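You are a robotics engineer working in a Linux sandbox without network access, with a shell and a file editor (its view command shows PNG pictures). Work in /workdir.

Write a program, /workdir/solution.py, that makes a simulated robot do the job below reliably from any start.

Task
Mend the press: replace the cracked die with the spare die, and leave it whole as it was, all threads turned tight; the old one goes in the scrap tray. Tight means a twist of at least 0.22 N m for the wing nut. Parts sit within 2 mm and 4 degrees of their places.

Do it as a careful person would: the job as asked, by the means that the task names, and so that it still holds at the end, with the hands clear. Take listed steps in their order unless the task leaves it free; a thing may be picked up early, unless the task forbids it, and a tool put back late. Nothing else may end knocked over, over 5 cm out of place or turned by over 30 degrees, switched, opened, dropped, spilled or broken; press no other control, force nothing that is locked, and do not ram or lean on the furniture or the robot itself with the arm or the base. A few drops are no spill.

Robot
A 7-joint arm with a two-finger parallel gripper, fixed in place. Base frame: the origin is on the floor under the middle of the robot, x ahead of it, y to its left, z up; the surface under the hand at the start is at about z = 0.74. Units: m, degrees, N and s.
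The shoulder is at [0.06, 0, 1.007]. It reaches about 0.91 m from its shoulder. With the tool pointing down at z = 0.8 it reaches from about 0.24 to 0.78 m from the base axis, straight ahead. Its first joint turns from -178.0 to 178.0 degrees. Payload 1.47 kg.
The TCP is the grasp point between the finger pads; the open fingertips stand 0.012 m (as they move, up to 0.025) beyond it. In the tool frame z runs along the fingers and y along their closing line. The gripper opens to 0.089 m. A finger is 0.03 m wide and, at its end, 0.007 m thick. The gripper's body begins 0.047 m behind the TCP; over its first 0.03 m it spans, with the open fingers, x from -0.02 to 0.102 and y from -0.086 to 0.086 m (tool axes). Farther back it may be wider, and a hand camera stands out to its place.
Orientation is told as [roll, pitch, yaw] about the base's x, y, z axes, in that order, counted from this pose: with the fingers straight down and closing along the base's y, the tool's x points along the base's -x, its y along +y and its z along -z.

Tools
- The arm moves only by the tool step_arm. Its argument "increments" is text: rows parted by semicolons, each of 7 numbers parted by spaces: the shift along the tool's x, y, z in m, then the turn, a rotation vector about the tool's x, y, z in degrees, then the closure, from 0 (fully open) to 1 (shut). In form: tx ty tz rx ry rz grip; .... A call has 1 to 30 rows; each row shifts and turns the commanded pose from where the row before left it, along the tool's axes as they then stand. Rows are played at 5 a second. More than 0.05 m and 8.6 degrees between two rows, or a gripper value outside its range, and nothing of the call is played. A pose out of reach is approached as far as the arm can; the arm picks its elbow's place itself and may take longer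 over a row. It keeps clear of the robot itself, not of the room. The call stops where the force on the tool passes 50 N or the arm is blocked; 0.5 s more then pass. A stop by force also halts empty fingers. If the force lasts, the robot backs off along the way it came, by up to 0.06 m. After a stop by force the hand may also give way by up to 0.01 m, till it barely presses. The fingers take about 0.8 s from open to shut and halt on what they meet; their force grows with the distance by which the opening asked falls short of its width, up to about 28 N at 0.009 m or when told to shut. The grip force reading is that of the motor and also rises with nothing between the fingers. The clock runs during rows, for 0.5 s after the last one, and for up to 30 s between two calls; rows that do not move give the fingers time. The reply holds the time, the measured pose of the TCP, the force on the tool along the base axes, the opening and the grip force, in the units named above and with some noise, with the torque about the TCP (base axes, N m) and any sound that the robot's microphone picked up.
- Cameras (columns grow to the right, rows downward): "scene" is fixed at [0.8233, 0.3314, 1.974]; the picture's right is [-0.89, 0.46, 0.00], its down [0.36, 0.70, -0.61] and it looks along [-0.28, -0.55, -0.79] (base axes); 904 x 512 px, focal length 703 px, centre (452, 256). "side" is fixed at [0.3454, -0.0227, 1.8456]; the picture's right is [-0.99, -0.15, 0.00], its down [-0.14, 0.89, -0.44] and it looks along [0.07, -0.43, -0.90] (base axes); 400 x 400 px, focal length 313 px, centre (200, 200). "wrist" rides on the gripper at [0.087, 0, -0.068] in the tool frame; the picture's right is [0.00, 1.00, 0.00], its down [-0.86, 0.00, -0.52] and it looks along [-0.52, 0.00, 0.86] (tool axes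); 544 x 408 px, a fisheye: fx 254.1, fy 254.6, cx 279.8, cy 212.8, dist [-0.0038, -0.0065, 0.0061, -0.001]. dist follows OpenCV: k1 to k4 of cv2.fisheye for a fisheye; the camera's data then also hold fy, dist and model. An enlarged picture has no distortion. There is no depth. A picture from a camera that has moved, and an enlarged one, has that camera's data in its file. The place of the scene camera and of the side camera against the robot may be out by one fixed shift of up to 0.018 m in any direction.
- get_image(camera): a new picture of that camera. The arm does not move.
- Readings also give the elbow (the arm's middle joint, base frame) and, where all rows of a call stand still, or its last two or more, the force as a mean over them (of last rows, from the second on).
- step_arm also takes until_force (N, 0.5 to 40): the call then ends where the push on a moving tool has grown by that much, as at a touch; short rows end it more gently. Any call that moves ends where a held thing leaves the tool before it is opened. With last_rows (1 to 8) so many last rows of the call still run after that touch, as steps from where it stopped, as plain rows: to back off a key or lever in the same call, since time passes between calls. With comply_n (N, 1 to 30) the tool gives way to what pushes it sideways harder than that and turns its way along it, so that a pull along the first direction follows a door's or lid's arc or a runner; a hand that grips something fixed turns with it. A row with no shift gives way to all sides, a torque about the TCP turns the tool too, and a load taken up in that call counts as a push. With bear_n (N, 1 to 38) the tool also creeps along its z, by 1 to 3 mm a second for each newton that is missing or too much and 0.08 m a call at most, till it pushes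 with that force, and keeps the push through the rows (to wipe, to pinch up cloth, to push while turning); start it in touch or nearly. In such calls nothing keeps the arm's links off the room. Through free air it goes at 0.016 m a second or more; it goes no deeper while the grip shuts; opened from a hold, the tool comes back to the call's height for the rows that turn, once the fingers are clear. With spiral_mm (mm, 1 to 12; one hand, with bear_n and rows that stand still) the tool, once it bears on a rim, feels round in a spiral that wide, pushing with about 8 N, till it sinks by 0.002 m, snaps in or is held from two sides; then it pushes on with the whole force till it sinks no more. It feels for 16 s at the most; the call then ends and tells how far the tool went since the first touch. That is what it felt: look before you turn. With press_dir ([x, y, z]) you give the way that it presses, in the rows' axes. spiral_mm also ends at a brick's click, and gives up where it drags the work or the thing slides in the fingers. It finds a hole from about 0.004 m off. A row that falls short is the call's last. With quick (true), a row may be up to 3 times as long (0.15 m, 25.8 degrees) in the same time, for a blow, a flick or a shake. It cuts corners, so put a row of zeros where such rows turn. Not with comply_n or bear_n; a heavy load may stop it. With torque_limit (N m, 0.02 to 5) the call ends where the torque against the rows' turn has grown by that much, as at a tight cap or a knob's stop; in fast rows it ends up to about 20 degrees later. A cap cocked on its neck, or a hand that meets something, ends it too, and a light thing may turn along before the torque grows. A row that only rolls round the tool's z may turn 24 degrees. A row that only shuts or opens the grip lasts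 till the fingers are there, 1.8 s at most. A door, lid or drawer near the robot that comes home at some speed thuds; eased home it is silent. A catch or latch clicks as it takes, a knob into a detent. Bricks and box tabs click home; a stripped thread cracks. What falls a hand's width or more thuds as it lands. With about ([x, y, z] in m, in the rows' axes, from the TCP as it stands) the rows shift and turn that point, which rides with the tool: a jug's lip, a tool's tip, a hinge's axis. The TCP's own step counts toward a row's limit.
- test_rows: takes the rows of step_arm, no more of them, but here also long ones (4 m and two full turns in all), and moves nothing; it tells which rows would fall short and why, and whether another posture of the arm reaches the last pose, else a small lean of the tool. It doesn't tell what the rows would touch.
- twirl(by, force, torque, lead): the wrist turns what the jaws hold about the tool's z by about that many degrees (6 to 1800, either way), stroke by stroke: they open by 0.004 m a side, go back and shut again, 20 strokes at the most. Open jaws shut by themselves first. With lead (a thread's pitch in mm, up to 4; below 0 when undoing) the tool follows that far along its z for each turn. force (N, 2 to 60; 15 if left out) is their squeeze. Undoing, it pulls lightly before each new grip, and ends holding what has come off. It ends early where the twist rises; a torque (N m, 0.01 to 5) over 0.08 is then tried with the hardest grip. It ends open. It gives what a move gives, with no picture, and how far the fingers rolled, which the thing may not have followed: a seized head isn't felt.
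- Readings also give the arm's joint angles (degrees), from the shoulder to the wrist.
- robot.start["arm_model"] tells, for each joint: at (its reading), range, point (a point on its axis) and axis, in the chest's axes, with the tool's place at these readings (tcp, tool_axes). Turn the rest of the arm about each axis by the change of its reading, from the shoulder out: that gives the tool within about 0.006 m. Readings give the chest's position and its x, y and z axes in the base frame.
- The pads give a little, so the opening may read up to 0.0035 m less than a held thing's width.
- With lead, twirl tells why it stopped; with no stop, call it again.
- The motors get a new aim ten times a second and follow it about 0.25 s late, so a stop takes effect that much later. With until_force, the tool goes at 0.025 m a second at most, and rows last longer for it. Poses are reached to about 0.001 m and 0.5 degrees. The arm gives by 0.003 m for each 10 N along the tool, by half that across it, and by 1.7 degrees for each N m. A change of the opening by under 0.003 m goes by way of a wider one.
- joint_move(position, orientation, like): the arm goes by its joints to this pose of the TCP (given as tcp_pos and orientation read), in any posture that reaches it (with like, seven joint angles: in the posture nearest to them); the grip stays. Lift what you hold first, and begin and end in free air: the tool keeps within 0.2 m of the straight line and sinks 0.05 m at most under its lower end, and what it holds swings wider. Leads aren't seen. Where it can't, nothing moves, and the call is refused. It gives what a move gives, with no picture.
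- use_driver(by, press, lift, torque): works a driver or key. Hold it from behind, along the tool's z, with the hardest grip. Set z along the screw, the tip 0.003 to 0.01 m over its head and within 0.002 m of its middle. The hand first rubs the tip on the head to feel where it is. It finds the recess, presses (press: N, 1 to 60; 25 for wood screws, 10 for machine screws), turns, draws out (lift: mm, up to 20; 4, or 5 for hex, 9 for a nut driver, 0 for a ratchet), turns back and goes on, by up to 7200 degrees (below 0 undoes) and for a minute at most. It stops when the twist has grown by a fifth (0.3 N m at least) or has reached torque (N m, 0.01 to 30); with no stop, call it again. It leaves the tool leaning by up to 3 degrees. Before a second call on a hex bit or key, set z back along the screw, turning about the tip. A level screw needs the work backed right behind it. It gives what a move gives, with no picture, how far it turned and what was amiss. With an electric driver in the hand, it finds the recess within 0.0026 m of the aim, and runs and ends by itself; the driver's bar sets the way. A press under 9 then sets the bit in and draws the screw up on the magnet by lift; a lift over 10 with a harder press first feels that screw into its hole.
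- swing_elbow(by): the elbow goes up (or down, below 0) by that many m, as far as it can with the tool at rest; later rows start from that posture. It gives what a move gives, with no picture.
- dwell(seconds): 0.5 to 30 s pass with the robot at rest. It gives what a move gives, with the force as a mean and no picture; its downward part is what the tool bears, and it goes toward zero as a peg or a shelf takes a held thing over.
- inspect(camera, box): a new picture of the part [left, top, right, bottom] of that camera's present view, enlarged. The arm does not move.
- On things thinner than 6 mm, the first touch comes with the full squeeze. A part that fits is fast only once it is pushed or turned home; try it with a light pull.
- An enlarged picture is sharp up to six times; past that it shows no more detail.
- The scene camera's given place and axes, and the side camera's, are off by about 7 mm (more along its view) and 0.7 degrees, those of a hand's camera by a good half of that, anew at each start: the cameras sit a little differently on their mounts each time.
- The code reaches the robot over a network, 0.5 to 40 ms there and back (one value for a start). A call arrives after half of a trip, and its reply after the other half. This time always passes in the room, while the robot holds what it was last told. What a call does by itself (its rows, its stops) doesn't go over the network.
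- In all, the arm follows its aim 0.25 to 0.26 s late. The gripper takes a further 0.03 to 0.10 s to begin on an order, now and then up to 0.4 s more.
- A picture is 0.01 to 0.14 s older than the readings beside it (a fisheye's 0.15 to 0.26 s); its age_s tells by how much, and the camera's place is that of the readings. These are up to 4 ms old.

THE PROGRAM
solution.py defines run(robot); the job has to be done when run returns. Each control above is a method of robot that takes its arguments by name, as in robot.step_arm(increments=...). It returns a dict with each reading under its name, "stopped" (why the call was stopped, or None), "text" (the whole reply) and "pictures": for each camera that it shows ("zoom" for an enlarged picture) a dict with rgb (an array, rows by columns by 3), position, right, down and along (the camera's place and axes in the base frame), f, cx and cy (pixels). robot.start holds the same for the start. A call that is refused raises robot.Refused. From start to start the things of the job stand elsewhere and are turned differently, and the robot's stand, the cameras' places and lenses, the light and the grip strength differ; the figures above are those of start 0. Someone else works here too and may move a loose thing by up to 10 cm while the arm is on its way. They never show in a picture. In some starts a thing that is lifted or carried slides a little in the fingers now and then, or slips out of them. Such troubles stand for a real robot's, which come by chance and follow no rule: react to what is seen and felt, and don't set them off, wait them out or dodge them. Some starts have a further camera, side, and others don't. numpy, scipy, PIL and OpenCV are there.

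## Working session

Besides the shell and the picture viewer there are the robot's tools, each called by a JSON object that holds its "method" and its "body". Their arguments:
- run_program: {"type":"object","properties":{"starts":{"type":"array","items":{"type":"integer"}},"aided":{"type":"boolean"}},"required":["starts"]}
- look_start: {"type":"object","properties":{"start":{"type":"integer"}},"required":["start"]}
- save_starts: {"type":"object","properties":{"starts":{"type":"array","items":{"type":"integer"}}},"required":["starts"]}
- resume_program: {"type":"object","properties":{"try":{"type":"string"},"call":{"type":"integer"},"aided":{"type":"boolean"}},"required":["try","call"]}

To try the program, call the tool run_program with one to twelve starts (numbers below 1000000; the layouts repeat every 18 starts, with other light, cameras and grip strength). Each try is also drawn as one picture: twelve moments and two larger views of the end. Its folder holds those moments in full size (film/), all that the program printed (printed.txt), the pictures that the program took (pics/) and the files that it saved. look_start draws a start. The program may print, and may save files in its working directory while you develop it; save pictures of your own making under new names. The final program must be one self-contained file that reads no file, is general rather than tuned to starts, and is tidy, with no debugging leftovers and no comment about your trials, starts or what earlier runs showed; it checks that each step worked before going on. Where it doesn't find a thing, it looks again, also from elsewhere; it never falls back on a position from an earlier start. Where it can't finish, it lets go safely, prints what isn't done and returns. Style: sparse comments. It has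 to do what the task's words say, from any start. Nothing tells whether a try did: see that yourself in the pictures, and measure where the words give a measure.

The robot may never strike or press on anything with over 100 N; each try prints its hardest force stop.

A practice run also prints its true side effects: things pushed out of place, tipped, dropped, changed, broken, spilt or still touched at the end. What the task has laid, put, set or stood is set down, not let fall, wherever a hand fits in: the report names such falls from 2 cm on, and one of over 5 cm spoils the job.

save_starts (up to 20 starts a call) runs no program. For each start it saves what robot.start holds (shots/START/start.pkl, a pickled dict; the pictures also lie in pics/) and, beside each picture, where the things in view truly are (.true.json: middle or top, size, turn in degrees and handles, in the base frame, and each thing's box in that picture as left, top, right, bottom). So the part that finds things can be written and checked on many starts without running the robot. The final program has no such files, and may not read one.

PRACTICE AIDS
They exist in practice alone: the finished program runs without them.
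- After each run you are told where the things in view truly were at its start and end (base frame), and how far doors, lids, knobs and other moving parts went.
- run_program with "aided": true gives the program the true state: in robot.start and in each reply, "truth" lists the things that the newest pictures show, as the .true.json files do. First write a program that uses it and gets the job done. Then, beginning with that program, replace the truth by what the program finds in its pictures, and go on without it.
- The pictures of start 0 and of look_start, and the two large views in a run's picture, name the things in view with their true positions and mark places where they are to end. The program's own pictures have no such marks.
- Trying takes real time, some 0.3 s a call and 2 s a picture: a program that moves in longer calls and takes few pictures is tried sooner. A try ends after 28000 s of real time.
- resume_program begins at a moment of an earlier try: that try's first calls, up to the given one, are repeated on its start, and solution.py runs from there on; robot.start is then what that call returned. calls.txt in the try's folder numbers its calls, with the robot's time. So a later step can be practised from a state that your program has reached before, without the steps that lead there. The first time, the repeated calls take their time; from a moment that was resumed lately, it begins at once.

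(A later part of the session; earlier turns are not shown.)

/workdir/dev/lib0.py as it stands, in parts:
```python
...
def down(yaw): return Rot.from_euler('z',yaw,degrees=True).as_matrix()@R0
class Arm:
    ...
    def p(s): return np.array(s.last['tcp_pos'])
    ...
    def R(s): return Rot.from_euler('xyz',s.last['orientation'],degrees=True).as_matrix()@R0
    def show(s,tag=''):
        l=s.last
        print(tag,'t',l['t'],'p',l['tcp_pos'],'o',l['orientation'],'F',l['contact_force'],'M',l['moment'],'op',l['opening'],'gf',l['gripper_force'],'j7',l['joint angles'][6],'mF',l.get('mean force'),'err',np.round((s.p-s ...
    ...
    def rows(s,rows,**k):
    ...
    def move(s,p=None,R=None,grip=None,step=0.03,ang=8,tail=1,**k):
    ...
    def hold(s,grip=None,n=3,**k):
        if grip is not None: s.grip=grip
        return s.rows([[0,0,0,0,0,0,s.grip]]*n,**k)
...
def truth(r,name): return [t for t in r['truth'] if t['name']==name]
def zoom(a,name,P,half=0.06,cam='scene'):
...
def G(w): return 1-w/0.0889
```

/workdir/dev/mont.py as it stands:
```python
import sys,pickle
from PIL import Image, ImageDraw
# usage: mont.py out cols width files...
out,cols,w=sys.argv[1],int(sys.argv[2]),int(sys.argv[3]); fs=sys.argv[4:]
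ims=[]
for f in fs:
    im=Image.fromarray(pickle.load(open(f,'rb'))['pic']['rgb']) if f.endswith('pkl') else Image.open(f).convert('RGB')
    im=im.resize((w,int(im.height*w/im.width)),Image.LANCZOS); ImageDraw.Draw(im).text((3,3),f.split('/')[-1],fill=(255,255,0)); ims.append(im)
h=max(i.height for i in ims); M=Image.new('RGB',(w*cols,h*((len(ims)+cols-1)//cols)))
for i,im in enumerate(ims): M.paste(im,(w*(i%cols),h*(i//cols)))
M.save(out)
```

View /tmp/a.png

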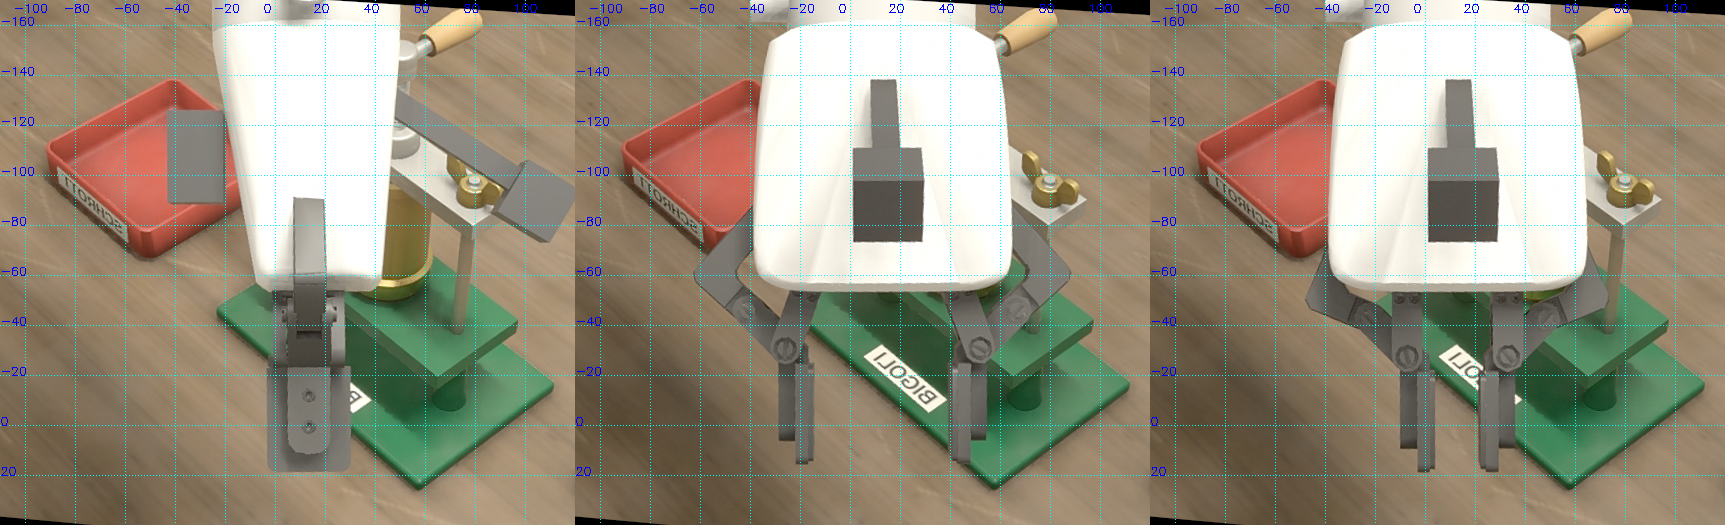

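```bash
cd /workdir; cat >> dev/lib0.py <<'E'
def yaw_of(R): return np.degrees(np.arctan2(-R[1,0],-R[0,0]))
def wrap(x,p=360): return (x+p/2)%p-p/2
def azim(p): return np.degrees(np.arctan2(p[1],p[0]-0.06))
def j7_at(a,p,yaw):
    return wrap(a.last['joint angles'][6]+azim(p)-azim(a.cp)-(yaw-yaw_of(a.cR)))
def pick_yaw(a,p,yaws,want=0): return min(yaws,key=lambda y:abs(j7_at(a,p,y)-want))
def go(a,p,yaw,grip=None,step=0.03,**k):
    j=j7_at(a,p,yaw); dy=a.last['joint angles'][6]+azim(p)-azim(a.cp)-j
    p0=a.cp.copy(); y0=yaw_of(a.cR); n=1 if abs(dy)<150 else 2 if abs(dy)<300 else 3
    for i in range(1,n+1): a.move(p0+(np.array(p)-p0)*i/n,down(y0+dy*i/n),grip=grip,step=step,tail=2 if i==n else 0,**k)
def settle(a,p,R=None,tol=0.0004,n=4):
    for i in range(n):
        e=np.array(p)-a.p
        if np.hypot(*e[:2])<tol and abs(e[2])<2*tol: break
        a.move(a.cp+e*0.7,tail=1)
def see(a,name,near=None):
    for cam in ['wrist','scene','side']:
        t=[x for x in a.r.get_image(camera=cam)['truth'] if x['name']==name and 'centre' in x]
        if near is not None: t=[x for x in t if np.linalg.norm(np.array(x['centre'][:2])-near[:2])<0.11]; t.sort(key=lambda x:np.linalg.norm(np.array(x['centre'][:2])-near[:2]))
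        if t: return np.array(t[0]['centre']),t[0]['yaw'],t[0]['tilt']
    print('NOT SEEN',name)
E
cat > dev/aided.py <<'E'
HI=1.06
def travel(a,p,yaw,grip=None,hi=HI):
    a.move([*a.cp[:2],max(hi,0)],step=0.02,tail=0) if a.cp[2]<hi else None
    go(a,[p[0],p[1],hi],yaw,grip)
def inhand(a,name,tag):
    s=see(a,name,a.p)
    if s: print('   INHAND',tag,name,np.round(a.R.T@(s[0]-a.p)*1000,1),round(wrap(s[1]-yaw_of(a.R)),1),s[2],'op',a.last['opening'],'mF',a.last.get('mean force'))
    return s
def lower(a,z,force=3,step=0.002):
    a.move([*a.cp[:2],z],step=step,until_force=force,tail=0); a.show('lower')
def undo(a,n,ny):
    yaw=pick_yaw(a,n,[ny,ny+180],90); z=0.9575
    travel(a,n,yaw,G(0.02)); a.move([n[0],n[1],0.972],tail=2); 
    for k in range(20):
        a.move([n[0],n[1],z],step=0.008,tail=1); a.hold(1,1)
        a.rows([[0,0,0,0,0,-22.5,1]]*8+[[0]*6+[1]]*3); z+=0.000625
        if k in(0,1,5): a.show(f'turned {k}')
        if k>=10:
            a.rows([[0,0,-0.0035,0,0,0,1]]+[[0]*6+[1]]*3); a.show(f'pull {k}')
            if a.last['mean force'][2]>-2.0: break
            a.rows([[0,0,0.0035,0,0,0,1]])
        g=G(0.02); a.grip=g
        a.rows([[0]*6+[g],[0,0,-0.012,0,0,0,g],[0]*6+[g]]+[[0,0,0,0,0,22.5,g]]*8)
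    a.move(a.cp+[0,0,0.02],step=0.005,tail=3); a.show('off')
def setdown(a,name,xy,yaw,ztouch,w,hi=HI):
    inhand(a,name,'lifted')
    travel(a,xy,yaw,hi=hi); a.move([*xy,ztouch+0.012],tail=3); inhand(a,name,'over')
    lower(a,ztouch-0.006); a.hold(G(w),1); a.move(a.cp+[0,0,0.05],tail=2); print('parked',name,see(a,name,a.p))
def grasp(a,xy,yaw,z,w):
    travel(a,xy,yaw,G(w)); a.move([*xy,z+0.035],tail=2); a.move([*xy,z],step=0.005,until_force=5,tail=2); settle(a,[*xy,z]); a.show('at')
    a.hold(1,1); a.hold(n=3); a.show('shut')
def lift(a,d):
    a.move(a.cp+[0,0,d],step=0.004,tail=3); a.show('lift')
def run(robot):
    a=Arm(robot)
    c,cy,_=see(a,'brass barrel'); u=np.array([np.cos(np.radians(cy)),np.sin(np.radians(cy)),0]); v=np.array([u[1],-u[0],0])
    spots=dict(n0=c+v*0.14-u*0.05,n1=c+v*0.14+u*0.0,bridge=c+v*0.16+u*0.14,barrel=c+v*0.16-u*0.13)
    for i,s in enumerate([-1,1]):
        n,ny,_=see(a,'wing nut',c+u*s*0.06)
        undo(a,n,ny); p=spots[f'n{i}']
        setdown(a,'wing nut',p[:2],pick_yaw(a,p,[cy,cy+180]),0.74+0.0395,0.02)
        print(see(a,'press bridge'))
    c,cy,_=see(a,'press bridge')
    grasp(a,c[:2],pick_yaw(a,c,[cy+90,cy-90]),0.992,0.035); zoom(a,'bridge_g',a.p-[0,0,0.05],0.1,'wrist'); lift(a,0.06); zoom(a,'bridge_l',a.p-[0,0,0.05],0.1,'wrist'); zoom(a,'bridge_s',a.p-[0,0,0.08],0.08)
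    setdown(a,'press bridge',spots['bridge'][:2],yaw_of(a.cR),0.992-0.148,0.035,hi=1.07)
    c,_,_=see(a,'brass barrel')
    grasp(a,c[:2],pick_yaw(a,c,[cy+37,cy-37,cy+143,cy-143]),0.905,0.068); lift(a,0.03); zoom(a,'barrel_l',a.p-[0,0,0.05],0.07,'wrist'); zoom(a,'barrel_s',a.p-[0,0,0.08],0.06)
    setdown(a,'brass barrel',spots['barrel'][:2],yaw_of(a.cR),0.905-0.078,0.068)
    c,_,_=see(a,'cracked die'); zoom(a,'die_s',c,0.04)
    grasp(a,c[:2],pick_yaw(a,c,[cy+37,cy-37,cy+143,cy-143]),0.8385,0.062); lift(a,0.03); zoom(a,'die_l',a.p-[0,0,0.03],0.05,'wrist'); zoom(a,'hole_s',c,0.04)
    t=truth(robot.start,'scrap tray')[0]; t=np.array(t.get('top',t.get('centre')))
    setdown(a,'cracked die',t[:2],pick_yaw(a,t,[cy+90,cy-90]),0.8385-0.060,0.058)
    travel(a,c,yaw_of(a.cR))
E
cat dev/lib0.py dev/aided.py > solution.py
```

```text
(no output)
```

{"method": "run_program", "body": {"starts": [13], "aided": true}}

```text
start 13: the program ran to its end; ended at 337 s after 205 calls; force stops 1, the hardest at 50 N; side effects: none; picture: runs/008_start13/film.png
truly, at the start (base frame, m): spare die middle [0.582, -0.272, 0.751], turned -110.0 degrees; brass barrel middle [0.438, -0.375, 0.862], turned -135.0 degrees; press bridge middle [0.438, -0.375, 0.936], turned -135.0 degrees; wing nut middle [0.481, -0.332, 0.929], turned -135.0 degrees; wing nut middle [0.396, -0.417, 0.929], turned -135.0 degrees; scrap tray top [0.279, -0.527, 0.744], turned -135.0 degrees; scrap tray middle [0.279, -0.527, 0.755], turned -135.0 degrees; press stand middle [0.438, -0.375, 0.836], turned -135.0 degrees
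truly, at the end (base frame, m): spare die middle [0.582, -0.272, 0.751], turned -110.0 degrees; brass barrel middle [0.417, -0.17, 0.784], turned -135.0 degrees; press bridge middle [0.226, -0.36, 0.788], turned -135.0 degrees; wing nut middle [0.374, -0.24, 0.751], turned 45.0 degrees; wing nut middle [0.339, -0.277, 0.751], turned -135.0 degrees; cracked die middle [0.333, -0.474, 0.751], turned 15.0 degrees; scrap tray top [0.273, -0.532, 0.744], turned -135.0 degrees; press stand middle [0.437, -0.372, 0.836], turned -136.0 degrees; scrap tray middle [0.273, -0.532, 0.755], turned -135.0 degrees
 0.8 -0.5 54.7] 90.0 0 op 0.0184 mF [0.08, -0.33, -3.53]
lower t 274.3 p [0.2258, -0.3602, 0.8431] o [0.0, 0.0, 135.0] F [0.0, 0.4, -3.7] M [0.03, -0.03, -0.02] op 0.0184 gf 27.9 j7 -27.7 mF None err [-0.1  0.7  0. ] stopped in row 10: the force on the tool changed by as much as was asked; the commanded pose now lies on the row's line, as far along as the tool got
parked press bridge (array([ 0.226, -0.36 ,  0.788]), -135.0, 0)
at t 287.5 p [0.4377, -0.3739, 0.9054] o [0.1, 0.0, 82.2] F [-0.1, 0.6, 0.4] M [0.01, 0.02, -0.04] op 0.0684 gf 0.1 j7 26.6 mF None err [-0.7  0.4 -0.8] 
shut t 290.2 p [0.4377, -0.374, 0.9054] o [0.1, 0.0, 82.2] F [-0.6, 0.5, -0.2] M [-0.01, 0.04, -0.01] op 0.0496 gf 27.9 j7 26.6 mF [0.21, 0.04, 0.11] err [-0.7  0.3 -0.8] 
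lift t 292.9 p [0.4368, -0.3739, 0.9353] o [0.1, -0.1, 82.2] F [-0.2, -0.1, -3.6] M [-0.02, 0.04, -0.01] op 0.0496 gf 28.4 j7 27.8 mF [0.18, 0.25, -3.55] err [-1.6  0.4 -0.9] 
   INHAND lifted brass barrel [ 0.1 -0.3 43.3] 142.8 0 op 0.0496 mF [0.18, 0.25, -3.55]
   INHAND over brass barrel [ 0.5  0.2 43.3] 142.8 0 op 0.0496 mF [-0.01, -0.04, -3.65]
lower t 302.3 p [0.417, -0.1692, 0.8273] o [0.1, -0.1, 82.2] F [-0.5, -0.4, -2.8] M [0.01, 0.01, 0.0] op 0.0496 gf 27.4 j7 33.9 mF None err [0.2 0.7 0. ] stopped in row 9: the force on the tool changed by as much as was asked; the commanded pose now lies on the row's line, as far along as the tool got
parked brass barrel (array([ 0.417, -0.17 ,  0.784]), -135.0, 0)
at t 315.4 p [0.4379, -0.3737, 0.8386] o [-0.1, 0.0, 82.1] F [-0.2, 0.4, 0.4] M [-0.01, -0.01, -0.04] op 0.0622 gf 0.1 j7 24.2 mF None err [-0.2  0.6  0.1] 
shut t 318.2 p [0.4377, -0.3739, 0.8396] o [-0.1, 0.1, 82.1] F [0.1, 0.8, 1.0] M [0.06, -0.03, -0.04] op 0.046 gf 28.4 j7 24.3 mF [0.06, 0.06, 0.06] err [-0.4  0.4  1.1] 
lift t 320.9 p [0.4387, -0.3737, 0.8692] o [-0.1, 0.0, 82.1] F [0.6, -1.1, -1.7] M [0.01, 0.0, 0.0] op 0.046 gf 27.6 j7 26.3 mF [0.12, 0.03, -2.31] err [0.6 0.6 0.7] 
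   INHAND lifted cracked die [ 0.4  0.7 24.2] 142.9 0 op 0.046 mF [0.12, 0.03, -2.31]
   INHAND over cracked die [ 0.2  0.5 24.6] 142.8 0 op 0.046 mF None
lower t 330.6 p [0.368, -0.4421, 0.8844] o [-0.3, 0.3, 105.2] F [0.3, 0.1, -1.3] M [-0.01, -0.02, 0.0] op 0.046 gf 27.9 j7 -14.3 mF None err [-0.4 -0.6  0. ] stopped in row 17: the force on the tool changed by as much as was asked; the commanded pose now lies on the row's line, as far along as the tool got
parked cracked die (array([ 0.333, -0.474,  0.751]), 15.0, 180)
```

```bash
cd /workdir; cat > dev/pp.sh <<'E'
sed -E 's/ o \[[^]]*\] F \[[^]]*\]//; s/ gf [0-9.]+ j7/ j7/; s/wing nut/nut/g; s/: the force on the tool changed.*//; s/array//' "$@" | cut -c1-170
E
sh dev/pp.sh runs/008*/printed.txt
```

```text
turned 0 t 9.5 p [0.4803, -0.3327, 0.9595] M [-0.02, 0.04, -0.04] op 0.0041 j7 -77.2 mF [-2.04, -1.12, 2.53] err [-0.7 -0.7  2. ] 
turned 1 t 17.5 p [0.4805, -0.3323, 0.9588] M [0.05, -0.03, -0.02] op 0.004 j7 -76.9 mF [-1.99, -1.8, -0.11] err [-0.5 -0.3  0.7] 
turned 5 t 49.7 p [0.4804, -0.3322, 0.9619] M [0.02, 0.05, -0.05] op 0.0042 j7 -76.4 mF [-2.84, 0.03, 1.85] err [-0.6 -0.2  1.3] 
pull 10 t 91.1 p [0.4805, -0.3319, 0.965] M [-0.09, -0.03, 0.01] op 0.0038 j7 -76.0 mF [2.81, -3.75, -5.56] err [-0.5  0.1 -2.2] 
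pull 11 t 101.0 p [0.4807, -0.3319, 0.9654] M [-0.01, -0.01, 0.01] op 0.004 j7 -75.6 mF [1.09, -1.19, -4.01] err [-0.3  0.1 -2.5] 
pull 12 t 111.0 p [0.4805, -0.3319, 0.969] M [-0.03, 0.0, 0.0] op 0.0041 j7 -75.7 mF [0.06, -0.28, -0.36] err [-0.5  0.1  0.5] 
off t 113.1 p [0.4806, -0.3317, 0.9885] M [-0.02, 0.01, 0.02] op 0.0041 j7 -76.2 mF [0.07, 0.01, -0.18] err [-0.4  0.3  0. ] 
   INHAND lifted nut [ 0.7 -0.1 29.5] -180.0 0 op 0.0041 mF [0.07, 0.01, -0.18]
   INHAND over nut [ 0.6 -0.1 29.3] 179.9 0 op 0.0041 mF [0.06, -0.15, -0.53]
lower t 121.5 p [0.3742, -0.2408, 0.7808] M [0.0, 0.01, 0.01] op 0.0041 j7 -73.3 mF None err [-0.2 -0.2  0. ] stopped in row 8
parked nut (([ 0.374, -0.24 ,  0.751]), 45.0, 0)
(([ 0.438, -0.374,  0.937]), -135.0, 0)
turned 0 t 139.4 p [0.3958, -0.417, 0.9581] M [0.02, 0.02, -0.03] op 0.0041 j7 -76.8 mF [-0.05, 0.23, -0.22] err [-0.2 -0.   0.6] 
turned 1 t 147.3 p [0.3955, -0.4174, 0.9587] M [-0.03, -0.01, 0.03] op 0.0041 j7 -76.3 mF [0.19, -0.57, -0.08] err [-0.5 -0.4  0.6] 
turned 5 t 179.5 p [0.3955, -0.417, 0.9608] M [-0.01, -0.01, 0.02] op 0.0039 j7 -75.6 mF [-0.68, 0.46, 0.02] err [-0.5 -0.   0.2] 
pull 10 t 222.6 p [0.3956, -0.416, 0.964] M [-0.05, -0.03, -0.06] op 0.0042 j7 -74.9 mF [4.16, -1.86, -6.25] err [-0.4  1.  -3.2] 
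pull 11 t 232.5 p [0.3955, -0.4162, 0.968] M [0.02, 0.01, 0.04] op 0.0043 j7 -74.8 mF [0.19, -0.2, -0.28] err [-0.5  0.8  0.1] 
off t 234.6 p [0.3955, -0.4164, 0.988] M [-0.01, 0.01, -0.03] op 0.0043 j7 -75.8 mF [-0.2, -0.15, -0.34] err [-0.5  0.6  0.1] 
   INHAND lifted nut [-0.8 -0.  29. ] 0.0 0 op 0.0043 mF [-0.2, -0.15, -0.34]
   INHAND over nut [-0.   0.3 28.8] 0.0 0 op 0.0043 mF [0.12, -0.3, -1.01]
lower t 243.2 p [0.3385, -0.2762, 0.7796] M [-0.01, -0.01, 0.01] op 0.0043 j7 -60.8 mF None err [-0.5 -0.2  0. ] stopped in row 9
parked nut (([ 0.339, -0.277,  0.751]), -135.0, 0)
(([ 0.438, -0.374,  0.936]), -135.0, 0)
at t 259.1 p [0.4377, -0.3741, 0.992] M [-0.04, 0.02, 0.05] op 0.0348 j7 -18.1 mF None err [-0.3 -0.4  0.3] 
shut t 261.3 p [0.4376, -0.374, 0.9911] M [0.01, 0.01, 0.0] op 0.0184 j7 -18.1 mF [0.02, -0.13, 0.26] err [-0.4 -0.3 -0.6] 
lift t 265.6 p [0.4376, -0.3738, 1.0528] M [0.0, 0.02, -0.01] op 0.0184 j7 -16.8 mF [0.03, 0.12, -2.93] err [-0.4 -0.1  1.2] 
   INHAND lifted press bridge [ 0.5 -0.2 54.8] 89.9 0 op 0.0184 mF [0.03, 0.12, -2.93]
   INHAND over press bridge [ 0.8 -0.5 54.7] 90.0 0 op 0.0184 mF [0.08, -0.33, -3.53]
lower t 274.3 p [0.2258, -0.3602, 0.8431] M [0.03, -0.03, -0.02] op 0.0184 j7 -27.7 mF None err [-0.1  0.7  0. ] stopped in row 10
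parked press bridge (([ 0.226, -0.36 ,  0.788]), -135.0, 0)
at t 287.5 p [0.4377, -0.3739, 0.9054] M [0.01, 0.02, -0.04] op 0.0684 j7 26.6 mF None err [-0.7  0.4 -0.8] 
shut t 290.2 p [0.4377, -0.374, 0.9054] M [-0.01, 0.04, -0.01] op 0.0496 j7 26.6 mF [0.21, 0.04, 0.11] err [-0.7  0.3 -0.8] 
lift t 292.9 p [0.4368, -0.3739, 0.9353] M [-0.02, 0.04, -0.01] op 0.0496 j7 27.8 mF [0.18, 0.25, -3.55] err [-1.6  0.4 -0.9] 
   INHAND lifted brass barrel [ 0.1 -0.3 43.3] 142.8 0 op 0.0496 mF [0.18, 0.25, -3.55]
   INHAND over brass barrel [ 0.5  0.2 43.3] 142.8 0 op 0.0496 mF [-0.01, -0.04, -3.65]
lower t 302.3 p [0.417, -0.1692, 0.8273] M [0.01, 0.01, 0.0] op 0.0496 j7 33.9 mF None err [0.2 0.7 0. ] stopped in row 9
parked brass barrel (([ 0.417, -0.17 ,  0.784]), -135.0, 0)
at t 315.4 p [0.4379, -0.3737, 0.8386] M [-0.01, -0.01, -0.04] op 0.0622 j7 24.2 mF None err [-0.2  0.6  0.1] 
shut t 318.2 p [0.4377, -0.3739, 0.8396] M [0.06, -0.03, -0.04] op 0.046 j7 24.3 mF [0.06, 0.06, 0.06] err [-0.4  0.4  1.1] 
lift t 320.9 p [0.4387, -0.3737, 0.8692] M [0.01, 0.0, 0.0] op 0.046 j7 26.3 mF [0.12, 0.03, -2.31] err [0.6 0.6 0.7] 
   INHAND lifted cracked die [ 0.4  0.7 24.2] 142.9 0 op 0.046 mF [0.12, 0.03, -2.31]
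   INHAND over cracked die [ 0.2  0.5 24.6] 142.8 0 op 0.046 mF None
lower t 330.6 p [0.368, -0.4421, 0.8844] M [-0.01, -0.02, 0.0] op 0.046 j7 -14.3 mF None err [-0.4 -0.6  0. ] stopped in row 17
parked cracked die (([ 0.333, -0.474,  0.751]), 15.0, 180)
```

```bash
cd /workdir/runs/008_start13; tail -18 calls.txt; ls film; python3 ../../dev/mont.py /tmp/a.png 4 480 bridge_g.pkl bridge_l.pkl barrel_l.pkl die_l.pkl bridge_s.pkl barrel_s.pkl die_s.pkl hole_s.pkl film/11*
```

```text
188 314.5 s step_arm
189 315.4 s step_arm
190 317.1 s step_arm
191 318.2 s step_arm
192 320.9 s step_arm
193 320.9 s inspect
194 320.9 s inspect
195 320.9 s get_image
196 323.5 s step_arm
197 324.9 s step_arm
198 326.7 s step_arm
199 326.8 s get_image
200 330.6 s step_arm
201 331.6 s step_arm
202 332.9 s step_arm
203 332.9 s get_image
204 335.0 s step_arm
205 336.7 s step_arm
00_0s.png
01_18s.png
02_45s.png
03_69s.png
04_91s.png
05_111s.png
06_142s.png
07_167s.png
08_199s.png
09_235s.png
10_297s.png
11_337s.png
```

View /tmp/a.png

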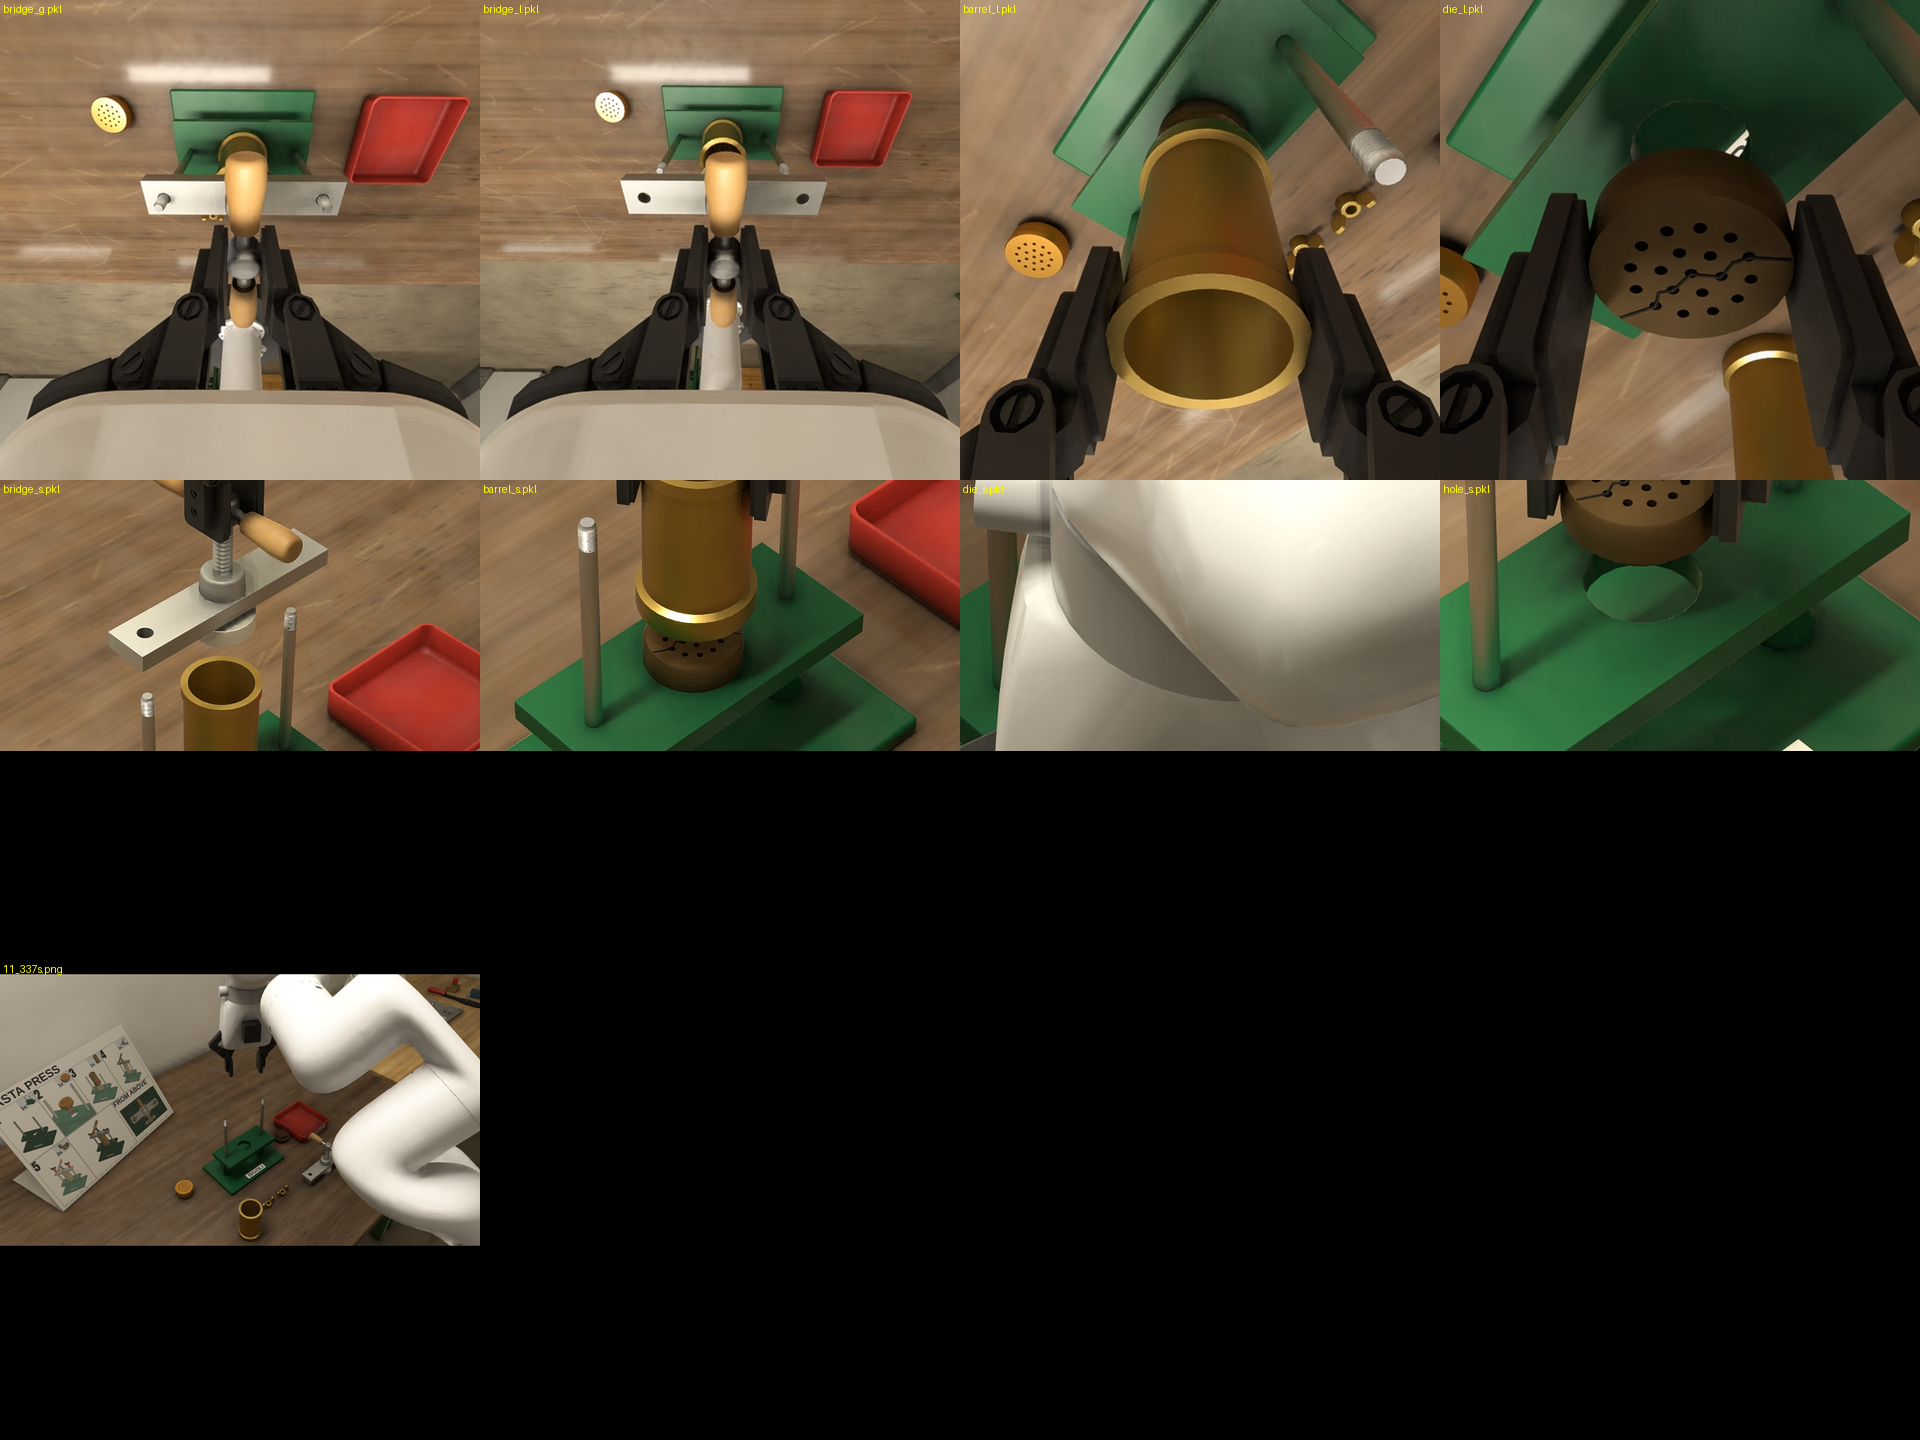

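```bash
cd /workdir; cat dev/lib0.py dev/aided.py - > solution.py <<'E'
def run(robot):
    robot.start=robot.dwell(seconds=0.5)
    a=Arm(robot); a.grip=1
    orig=a.rows
    def rows(r,**k):
        orig(r,**k); print(len(r),np.round(r[0],3),a.last['tcp_pos'],a.last['orientation'],a.last['joint angles'],a.last['elbow'],a.last['stopped']); return a.last
    a.rows=rows
    t=np.array([0.279,-0.527,0.744]); cy=-135
    travel(a,t,pick_yaw(a,t,[cy+90,cy-90]))
E
```

```text
(no output)
```

{"method": "resume_program", "body": {"try": "008_start13", "call": 195, "aided": true}}

```text
start 13: the program ran to its end; ended at 326 s after 3 calls; force stops 0; side effects: press die old is still touched; picture: runs/009_start13/film.png
truly, at the start (base frame, m): spare die middle [0.582, -0.272, 0.751], turned -110.0 degrees; brass barrel middle [0.438, -0.375, 0.862], turned -135.0 degrees; press bridge middle [0.438, -0.375, 0.936], turned -135.0 degrees; wing nut middle [0.481, -0.332, 0.929], turned -135.0 degrees; wing nut middle [0.396, -0.417, 0.929], turned -135.0 degrees; scrap tray top [0.279, -0.527, 0.744], turned -135.0 degrees; scrap tray middle [0.279, -0.527, 0.755], turned -135.0 degrees; press stand middle [0.438, -0.375, 0.836], turned -135.0 degrees
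truly, at the end (base frame, m): spare die middle [0.582, -0.272, 0.751], turned -110.0 degrees; brass barrel middle [0.417, -0.17, 0.784], turned -135.0 degrees; press bridge middle [0.226, -0.36, 0.788], turned -135.0 degrees; wing nut middle [0.374, -0.24, 0.751], turned 45.0 degrees; wing nut middle [0.339, -0.277, 0.751], turned -135.0 degrees; cracked die middle [0.367, -0.439, 1.035], turned -112.0 degrees; scrap tray top [0.279, -0.527, 0.744], turned -135.0 degrees; press stand middle [0.438, -0.374, 0.836], turned -135.0 degrees; scrap tray middle [0.279, -0.527, 0.755], turned -135.0 degrees
10 [-0.    -0.    -0.019  0.     0.     0.     1.   ] [0.4392, -0.3732, 1.0605] [0.0, 0.0, 82.1] [-165.0, -29.5, 101.0, 87.2, 28.9, 87.0, 33.8] [0.222, -0.0107, 1.2596] None
10 [ 2.200e-02  1.700e-02 -0.000e+00 -1.200e-02 -6.000e-03 -6.612e+00
  1.000e+00] [0.3673, -0.439, 1.0602] [-0.1, 0.0, 104.8] [-175.3, -39.6, 91.8, 85.1, 39.7, 92.6, -5.6] [0.252, -0.0366, 1.231] None
```

```bash
cd /workdir; cat >> dev/lib0.py <<'E'
def jgo(a,p,yaw,tilt=None):
    f=azim(p); j7=wrap(f+180-yaw)
    a.last=a.r.joint_move(position=[float(x) for x in p],orientation=[0,0,float(wrap(yaw))],like=[float(f),10,0,100,0,80,float(np.clip(j7,-174,174))])
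    a.cp=np.array(p,float); a.cR=down(yaw)
def pick_yaw(a,p,yaws,want=0): return min(yaws,key=lambda y:abs(wrap(azim(p)+180-y)-want))
E
cat > dev/aided2.py <<'E'
def travel(a,p,yaw,grip=None,hi=HI):
    a.move([*a.cp[:2],hi],step=0.03,tail=0,grip=grip) if a.cp[2]<hi-0.001 else a.hold(grip,1)
    t=a.last['t']; jgo(a,[p[0],p[1],hi],yaw); print('  jgo',round(a.last['t']-t,1),a.last['joint angles'],np.round((a.p-a.cp)*1000,1),a.last['stopped'])
def probe(a,name,c,zs,above,offs,force=5):
    for o in offs:
        s=see(a,name,a.p); xy=c[:2]-(s[0]-a.p)[:2]+a.R[:2,:2]@np.array(o)*1e-3
        a.move([*xy,zs+above],step=0.01,tail=2); settle(a,[*xy,zs+above]); p0=a.p
        a.move([*a.cp[:2],zs-0.004],step=0.002,until_force=force,tail=0); a.hold(n=3)
        print(name,'off',o,'short mm',round((a.p[2]-zs)*1000,1),'side',np.round(a.R.T@(a.p-p0)*1000,1)[:2],'mF',a.last['mean force'],'M',a.last['moment'],see(a,name,a.p))
        if o is not offs[-1]: a.move(a.cp+[0,0,above+0.002],step=0.005,tail=0)
def run(robot):
    robot.start=robot.dwell(seconds=0.5)
    a=Arm(robot); a.grip=1; cy=-135
    t=np.array([0.279,-0.527,0.744]); c=np.array([0.4378,-0.374,0.81])
    setdown(a,'cracked die',t[:2],pick_yaw(a,t,[cy+90,cy-90]),0.8385-0.060,0.058)
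    Y=pick_yaw(a,c,[cy+37,cy-37,cy+143,cy-143])
    for i,y in enumerate([Y,Y+106]):
        travel(a,c,y,G(0.07),hi=1.0); a.move([*c[:2],0.93],tail=3); zoom(a,f'stand{i}',c,0.11,'wrist'); zoom(a,f'hole{i}',c,0.04,'wrist')
    d,_,_=see(a,'spare die')
    travel(a,d,Y,hi=1.0); a.move([*d[:2],0.83],tail=3); zoom(a,'spare',d,0.04,'wrist')
    a.move([*d[:2],0.775],step=0.01,tail=2); a.hold(1,1); a.hold(n=2); a.show('shut'); zs=a.p[2]+0.064
    a.move([*a.cp[:2],1.0],tail=2); zoom(a,'spare_h',a.p-[0,0,0.025],0.04,'wrist'); zoom(a,'spare_s',a.p-[0,0,0.025],0.04)
    travel(a,c,Y,hi=1.0); a.move([*c[:2],zs+0.02],tail=2)
    probe(a,'spare die',c,zs,0.012,[(3,0),(2,0),(0,1.5),(0,0)])
    a.hold(G(0.06),1); a.move([*c[:2],0.90],tail=3); print(see(a,'spare die')); zoom(a,'seated',c,0.04,'wrist')
    b,_,_=see(a,'brass barrel')
    grasp(a,b[:2],Y,0.827,0.068); zs=a.p[2]+0.078
    travel(a,c,Y); a.move([*c[:2],zs+0.02],tail=2)
    probe(a,'brass barrel',c,zs,0.012,[(3,0),(2,0),(0,1.5),(0,0)])
    a.hold(G(0.068),1); a.move([*c[:2],0.98],tail=3); print(see(a,'brass barrel')); zoom(a,'barrel',c+[0,0,0.06],0.07,'wrist')
    b,by,_=see(a,'press bridge'); y=pick_yaw(a,c,[by+90,by-90])
    grasp(a,b[:2],y,0.843,0.035); zs=a.p[2]+0.148
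    travel(a,c,y,hi=1.07)
    probe(a,'press bridge',c,zs,0.03,[(3,0),(2,0),(0,1.5),(0,0)])
    a.hold(G(0.035),1); a.move([*c[:2],1.06],tail=3); print(see(a,'press bridge'),see(a,'press stand'))
    n,ny,_=see(a,'wing nut',np.array([0.39,-0.22,0.75])); s=c+0.06*np.array([0.7071,0.7071,0])
    y=pick_yaw(a,s,[ny,ny+180],-90)
    grasp(a,n[:2],y,0.7795,0.02); zs=a.p[2]+0.178
    travel(a,s,y)
    probe(a,'wing nut',s,zs,0.017,[(3,0),(2,0),(0,1.5),(0,0)],force=3)
E
cat dev/lib0.py dev/aided.py dev/aided2.py > solution.py
```

```text
(no output)
```

{"method": "resume_program", "body": {"try": "008_start13", "call": 195, "aided": true}}

```text
start 13: the program crashed; ended at 324 s after 4 calls; force stops 0; side effects: press die old is still touched; picture: runs/010_start13/film.png
truly, at the start (base frame, m): spare die middle [0.582, -0.272, 0.751], turned -110.0 degrees; brass barrel middle [0.438, -0.375, 0.862], turned -135.0 degrees; press bridge middle [0.438, -0.375, 0.936], turned -135.0 degrees; wing nut middle [0.481, -0.332, 0.929], turned -135.0 degrees; wing nut middle [0.396, -0.417, 0.929], turned -135.0 degrees; scrap tray top [0.279, -0.527, 0.744], turned -135.0 degrees; scrap tray middle [0.279, -0.527, 0.755], turned -135.0 degrees; press stand middle [0.438, -0.375, 0.836], turned -135.0 degrees
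truly, at the end (base frame, m): spare die middle [0.582, -0.272, 0.751], turned -110.0 degrees; brass barrel middle [0.417, -0.17, 0.784], turned -135.0 degrees; press bridge middle [0.226, -0.36, 0.788], turned -135.0 degrees; wing nut middle [0.374, -0.24, 0.751], turned 45.0 degrees; wing nut middle [0.339, -0.277, 0.751], turned -135.0 degrees; cracked die middle [0.438, -0.373, 1.035], turned -135.0 degrees; scrap tray top [0.279, -0.527, 0.744], turned -135.0 degrees; press stand middle [0.438, -0.374, 0.836], turned -135.0 degrees; scrap tray middle [0.279, -0.527, 0.755], turned -135.0 degrees
   INHAND lifted cracked die [ 0.3  0.5 25.1] 142.9 0 op 0.046 mF [0.01, 0.11, -2.15]
Traceback (most recent call last):
  File "solution.py", line 172, in run
    setdown(a,'cracked die',t[:2],pick_yaw(a,t,[cy+90,cy-90]),0.8385-0.060,0.058)
    ~~~~~~~^^^^^^^^^^^^^^^^^^^^^^^^^^^^^^^^^^^^^^^^^^^^^^^^^^^^^^^^^^^^^^^^^^^^^^
  File "solution.py", line 131, in setdown
    travel(a,xy,yaw,hi=hi); a.move([*xy,ztouch+0.012],tail=3); inhand(a,name,'over')
    ~~~~~~^^^^^^^^^^^^^^^^
  File "solution.py", line 160, in travel
    t=a.last['t']; jgo(a,[p[0],p[1],hi],yaw); print('  jgo',round(a.last['t']-t,1),a.last['joint angles'],np.round((a.p-a.cp)*1000,1),a.last['stopped'])
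                   ~~~^^^^^^^^^^^^^^^^^^^^^^
  File "solution.py", line 102, in jgo
    a.last=a.r.joint_move(position=[float(x) for x in p],orientation=[0,0,float(wrap(yaw))],like=[float(f),10,0,100,0,80,float(np.clip(j7,-174,174))])
           ~~~~~~~~~~~~~~^^^^^^^^^^^^^^^^^^^^^^^^^^^^^^^^^^^^^^^^^^^^^^^^^^^^^^^^^^^^^^^^^^^^^^^^^^^^^^^^^^^^^^^^^^^^^^^^^^^^^^^^^^^^^^^^^^^^^^^^^^^^^
Refused: it found no way there; nothing moved
```

```bash
cd /workdir; sh dev/pp.sh runs/010*/printed.txt
```

```text
   INHAND lifted cracked die [ 0.3  0.5 25.1] 142.9 0 op 0.046 mF [0.01, 0.11, -2.15]
Traceback (most recent call last):
  File "solution.py", line 172, in run
    setdown(a,'cracked die',t[:2],pick_yaw(a,t,[cy+90,cy-90]),0.8385-0.060,0.058)
    ~~~~~~~^^^^^^^^^^^^^^^^^^^^^^^^^^^^^^^^^^^^^^^^^^^^^^^^^^^^^^^^^^^^^^^^^^^^^^
  File "solution.py", line 131, in setdown
    travel(a,xy,yaw,hi=hi); a.move([*xy,ztouch+0.012],tail=3); inhand(a,name,'over')
    ~~~~~~^^^^^^^^^^^^^^^^
  File "solution.py", line 160, in travel
    t=a.last['t']; jgo(a,[p[0],p[1],hi],yaw); print('  jgo',round(a.last['t']-t,1),a.last['joint angles'],np.round((a.p-a.cp)*1000,1),a.last['stopped'])
                   ~~~^^^^^^^^^^^^^^^^^^^^^^
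  File "solution.py", line 102, in jgo
    a.last=a.r.joint_move(position=[float(x) for x in p],orientation=[0,0,float(wrap(yaw))],like=[float(f),10,0,100,0,80,float(np.clip(j7,-174,174))])
           ~~~~~~~~~~~~~~^^^^^^^^^^^^^^^^^^^^^^^^^^^^^^^^^^^^^^^^^^^^^^^^^^^^^^^^^^^^^^^^^^^^^^^^^^^^^^^^^^^^^^^^^^^^^^^^^^^^^^^^^^^^^^^^^^^^^^^^^^^^^
Refused: it found no way there; nothing moved
```

```bash
cd /workdir; python3 - <<'E'
s=open('dev/aided2.py').read()
s=s.replace("    t=np.array([0.279","""    a.move([*a.cp[:2],1.06]); print(a.last['joint angles'],a.last['elbow'],a.last['t'])
    for k in range(2): a.last=robot.swing_elbow(by=0.2); print(a.last['joint angles'],a.last['elbow'],a.last['t'],a.last['tcp_pos'],a.last['text'].split('1.0]]')[-1])
    t=np.array([0.279""")
open('dev/aided2.py','w').write(s)
E
cat dev/lib0.py dev/aided.py dev/aided2.py > solution.py
```

```text
(no output)
```

{"method": "resume_program", "body": {"try": "008_start13", "call": 195, "aided": true}}

```text
start 13: the program crashed; ended at 327 s after 7 calls; force stops 0; side effects: press die old is still touched; picture: runs/011_start13/film.png
truly, at the start (base frame, m): spare die middle [0.582, -0.272, 0.751], turned -110.0 degrees; brass barrel middle [0.438, -0.375, 0.862], turned -135.0 degrees; press bridge middle [0.438, -0.375, 0.936], turned -135.0 degrees; wing nut middle [0.481, -0.332, 0.929], turned -135.0 degrees; wing nut middle [0.396, -0.417, 0.929], turned -135.0 degrees; scrap tray top [0.279, -0.527, 0.744], turned -135.0 degrees; scrap tray middle [0.279, -0.527, 0.755], turned -135.0 degrees; press stand middle [0.438, -0.375, 0.836], turned -135.0 degrees
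truly, at the end (base frame, m): spare die middle [0.582, -0.272, 0.751], turned -110.0 degrees; brass barrel middle [0.417, -0.17, 0.784], turned -135.0 degrees; press bridge middle [0.226, -0.36, 0.788], turned -135.0 degrees; wing nut middle [0.374, -0.24, 0.751], turned 45.0 degrees; wing nut middle [0.339, -0.277, 0.751], turned -135.0 degrees; cracked die middle [0.438, -0.374, 1.035], turned -135.0 degrees; scrap tray top [0.279, -0.527, 0.744], turned -135.0 degrees; press stand middle [0.438, -0.374, 0.836], turned -135.0 degrees; scrap tray middle [0.279, -0.527, 0.755], turned -135.0 degrees
[-165.0, -29.0, 101.3, 87.6, 28.5, 86.6, 34.0] [0.2204, -0.0108, 1.2555] 324.1
[-173.4, -19.0, 118.0, 88.5, 16.8, 82.6, 41.7] [0.1845, -0.028, 1.2761] 325.1 [0.4386, -0.3735, 1.0593] 
[-173.3, -19.0, 117.9, 88.5, 16.9, 82.6, 41.6] [0.1845, -0.028, 1.2761] 326.0 [0.4384, -0.3736, 1.0593] 
   INHAND lifted cracked die [ 0.5  0.3 24.3] 142.9 0 op 0.046 mF None
Traceback (most recent call last):
  File "solution.py", line 174, in run
    setdown(a,'cracked die',t[:2],pick_yaw(a,t,[cy+90,cy-90]),0.8385-0.060,0.058)
    ~~~~~~~^^^^^^^^^^^^^^^^^^^^^^^^^^^^^^^^^^^^^^^^^^^^^^^^^^^^^^^^^^^^^^^^^^^^^^
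  File "solution.py", line 131, in setdown
    travel(a,xy,yaw,hi=hi); a.move([*xy,ztouch+0.012],tail=3); inhand(a,name,'over')
    ~~~~~~^^^^^^^^^^^^^^^^
  File "solution.py", line 160, in travel
    t=a.last['t']; jgo(a,[p[0],p[1],hi],yaw); print('  jgo',round(a.last['t']-t,1),a.last['joint angles'],np.round((a.p-a.cp)*1000,1),a.last['stopped'])
                   ~~~^^^^^^^^^^^^^^^^^^^^^^
  File "solution.py", line 102, in jgo
    a.last=a.r.joint_move(position=[float(x) for x in p],orientation=[0,0,float(wrap(yaw))],like=[float(f),10,0,100,0,80,float(np.clip(j7,-174,174))])
           ~~~~~~~~~~~~~~^^^^^^^^^^^^^^^^^^^^^^^^^^^^^^^^^^^^^^^^^^^^^^^^^^^^^^^^^^^^^^^^^^^^^^^^^^^^^^^^^^^^^^^^^^^^^^^^^^^^^^^^^^^^^^^^^^^^^^^^^^^^^
Refused: it found no way there; nothing moved
```

```bash
cd /workdir; sh dev/pp.sh runs/011*/printed.txt
```

```text
[-165.0, -29.0, 101.3, 87.6, 28.5, 86.6, 34.0] [0.2204, -0.0108, 1.2555] 324.1
[-173.4, -19.0, 118.0, 88.5, 16.8, 82.6, 41.7] [0.1845, -0.028, 1.2761] 325.1 [0.4386, -0.3735, 1.0593] 
[-173.3, -19.0, 117.9, 88.5, 16.9, 82.6, 41.6] [0.1845, -0.028, 1.2761] 326.0 [0.4384, -0.3736, 1.0593] 
   INHAND lifted cracked die [ 0.5  0.3 24.3] 142.9 0 op 0.046 mF None
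Traceback (most recent call last):
  File "solution.py", line 174, in run
    setdown(a,'cracked die',t[:2],pick_yaw(a,t,[cy+90,cy-90]),0.8385-0.060,0.058)
    ~~~~~~~^^^^^^^^^^^^^^^^^^^^^^^^^^^^^^^^^^^^^^^^^^^^^^^^^^^^^^^^^^^^^^^^^^^^^^
  File "solution.py", line 131, in setdown
    travel(a,xy,yaw,hi=hi); a.move([*xy,ztouch+0.012],tail=3); inhand(a,name,'over')
    ~~~~~~^^^^^^^^^^^^^^^^
  File "solution.py", line 160, in travel
    t=a.last['t']; jgo(a,[p[0],p[1],hi],yaw); print('  jgo',round(a.last['t']-t,1),a.last['joint angles'],np.round((a.p-a.cp)*1000,1),a.last['stopped'])
                   ~~~^^^^^^^^^^^^^^^^^^^^^^
  File "solution.py", line 102, in jgo
    a.last=a.r.joint_move(position=[float(x) for x in p],orientation=[0,0,float(wrap(yaw))],like=[float(f),10,0,100,0,80,float(np.clip(j7,-174,174))])
           ~~~~~~~~~~~~~~^^^^^^^^^^^^^^^^^^^^^^^^^^^^^^^^^^^^^^^^^^^^^^^^^^^^^^^^^^^^^^^^^^^^^^^^^^^^^^^^^^^^^^^^^^^^^^^^^^^^^^^^^^^^^^^^^^^^^^^^^^^^^
Refused: it found no way there; nothing moved
```

```bash
cd /workdir; python3 - <<'E'
s=open('dev/aided2.py').read()
s=s.replace("""    for k in range(2): a.last=robot.swing_elbow(by=0.2);""","""    for k in range(5):
        q=list(a.last['joint angles']); d=np.clip(q[2],-30,30)
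        if abs(q[2])<15: break
        q[2]-=d; q[0]+=d
        a.last=robot.joint_move(position=list(a.cp),orientation=[0,0,yaw_of(a.cR)],like=q);""")
open('dev/aided2.py','w').write(s)
E
cat dev/lib0.py dev/aided.py dev/aided2.py > solution.py
```

```text
(no output)
```

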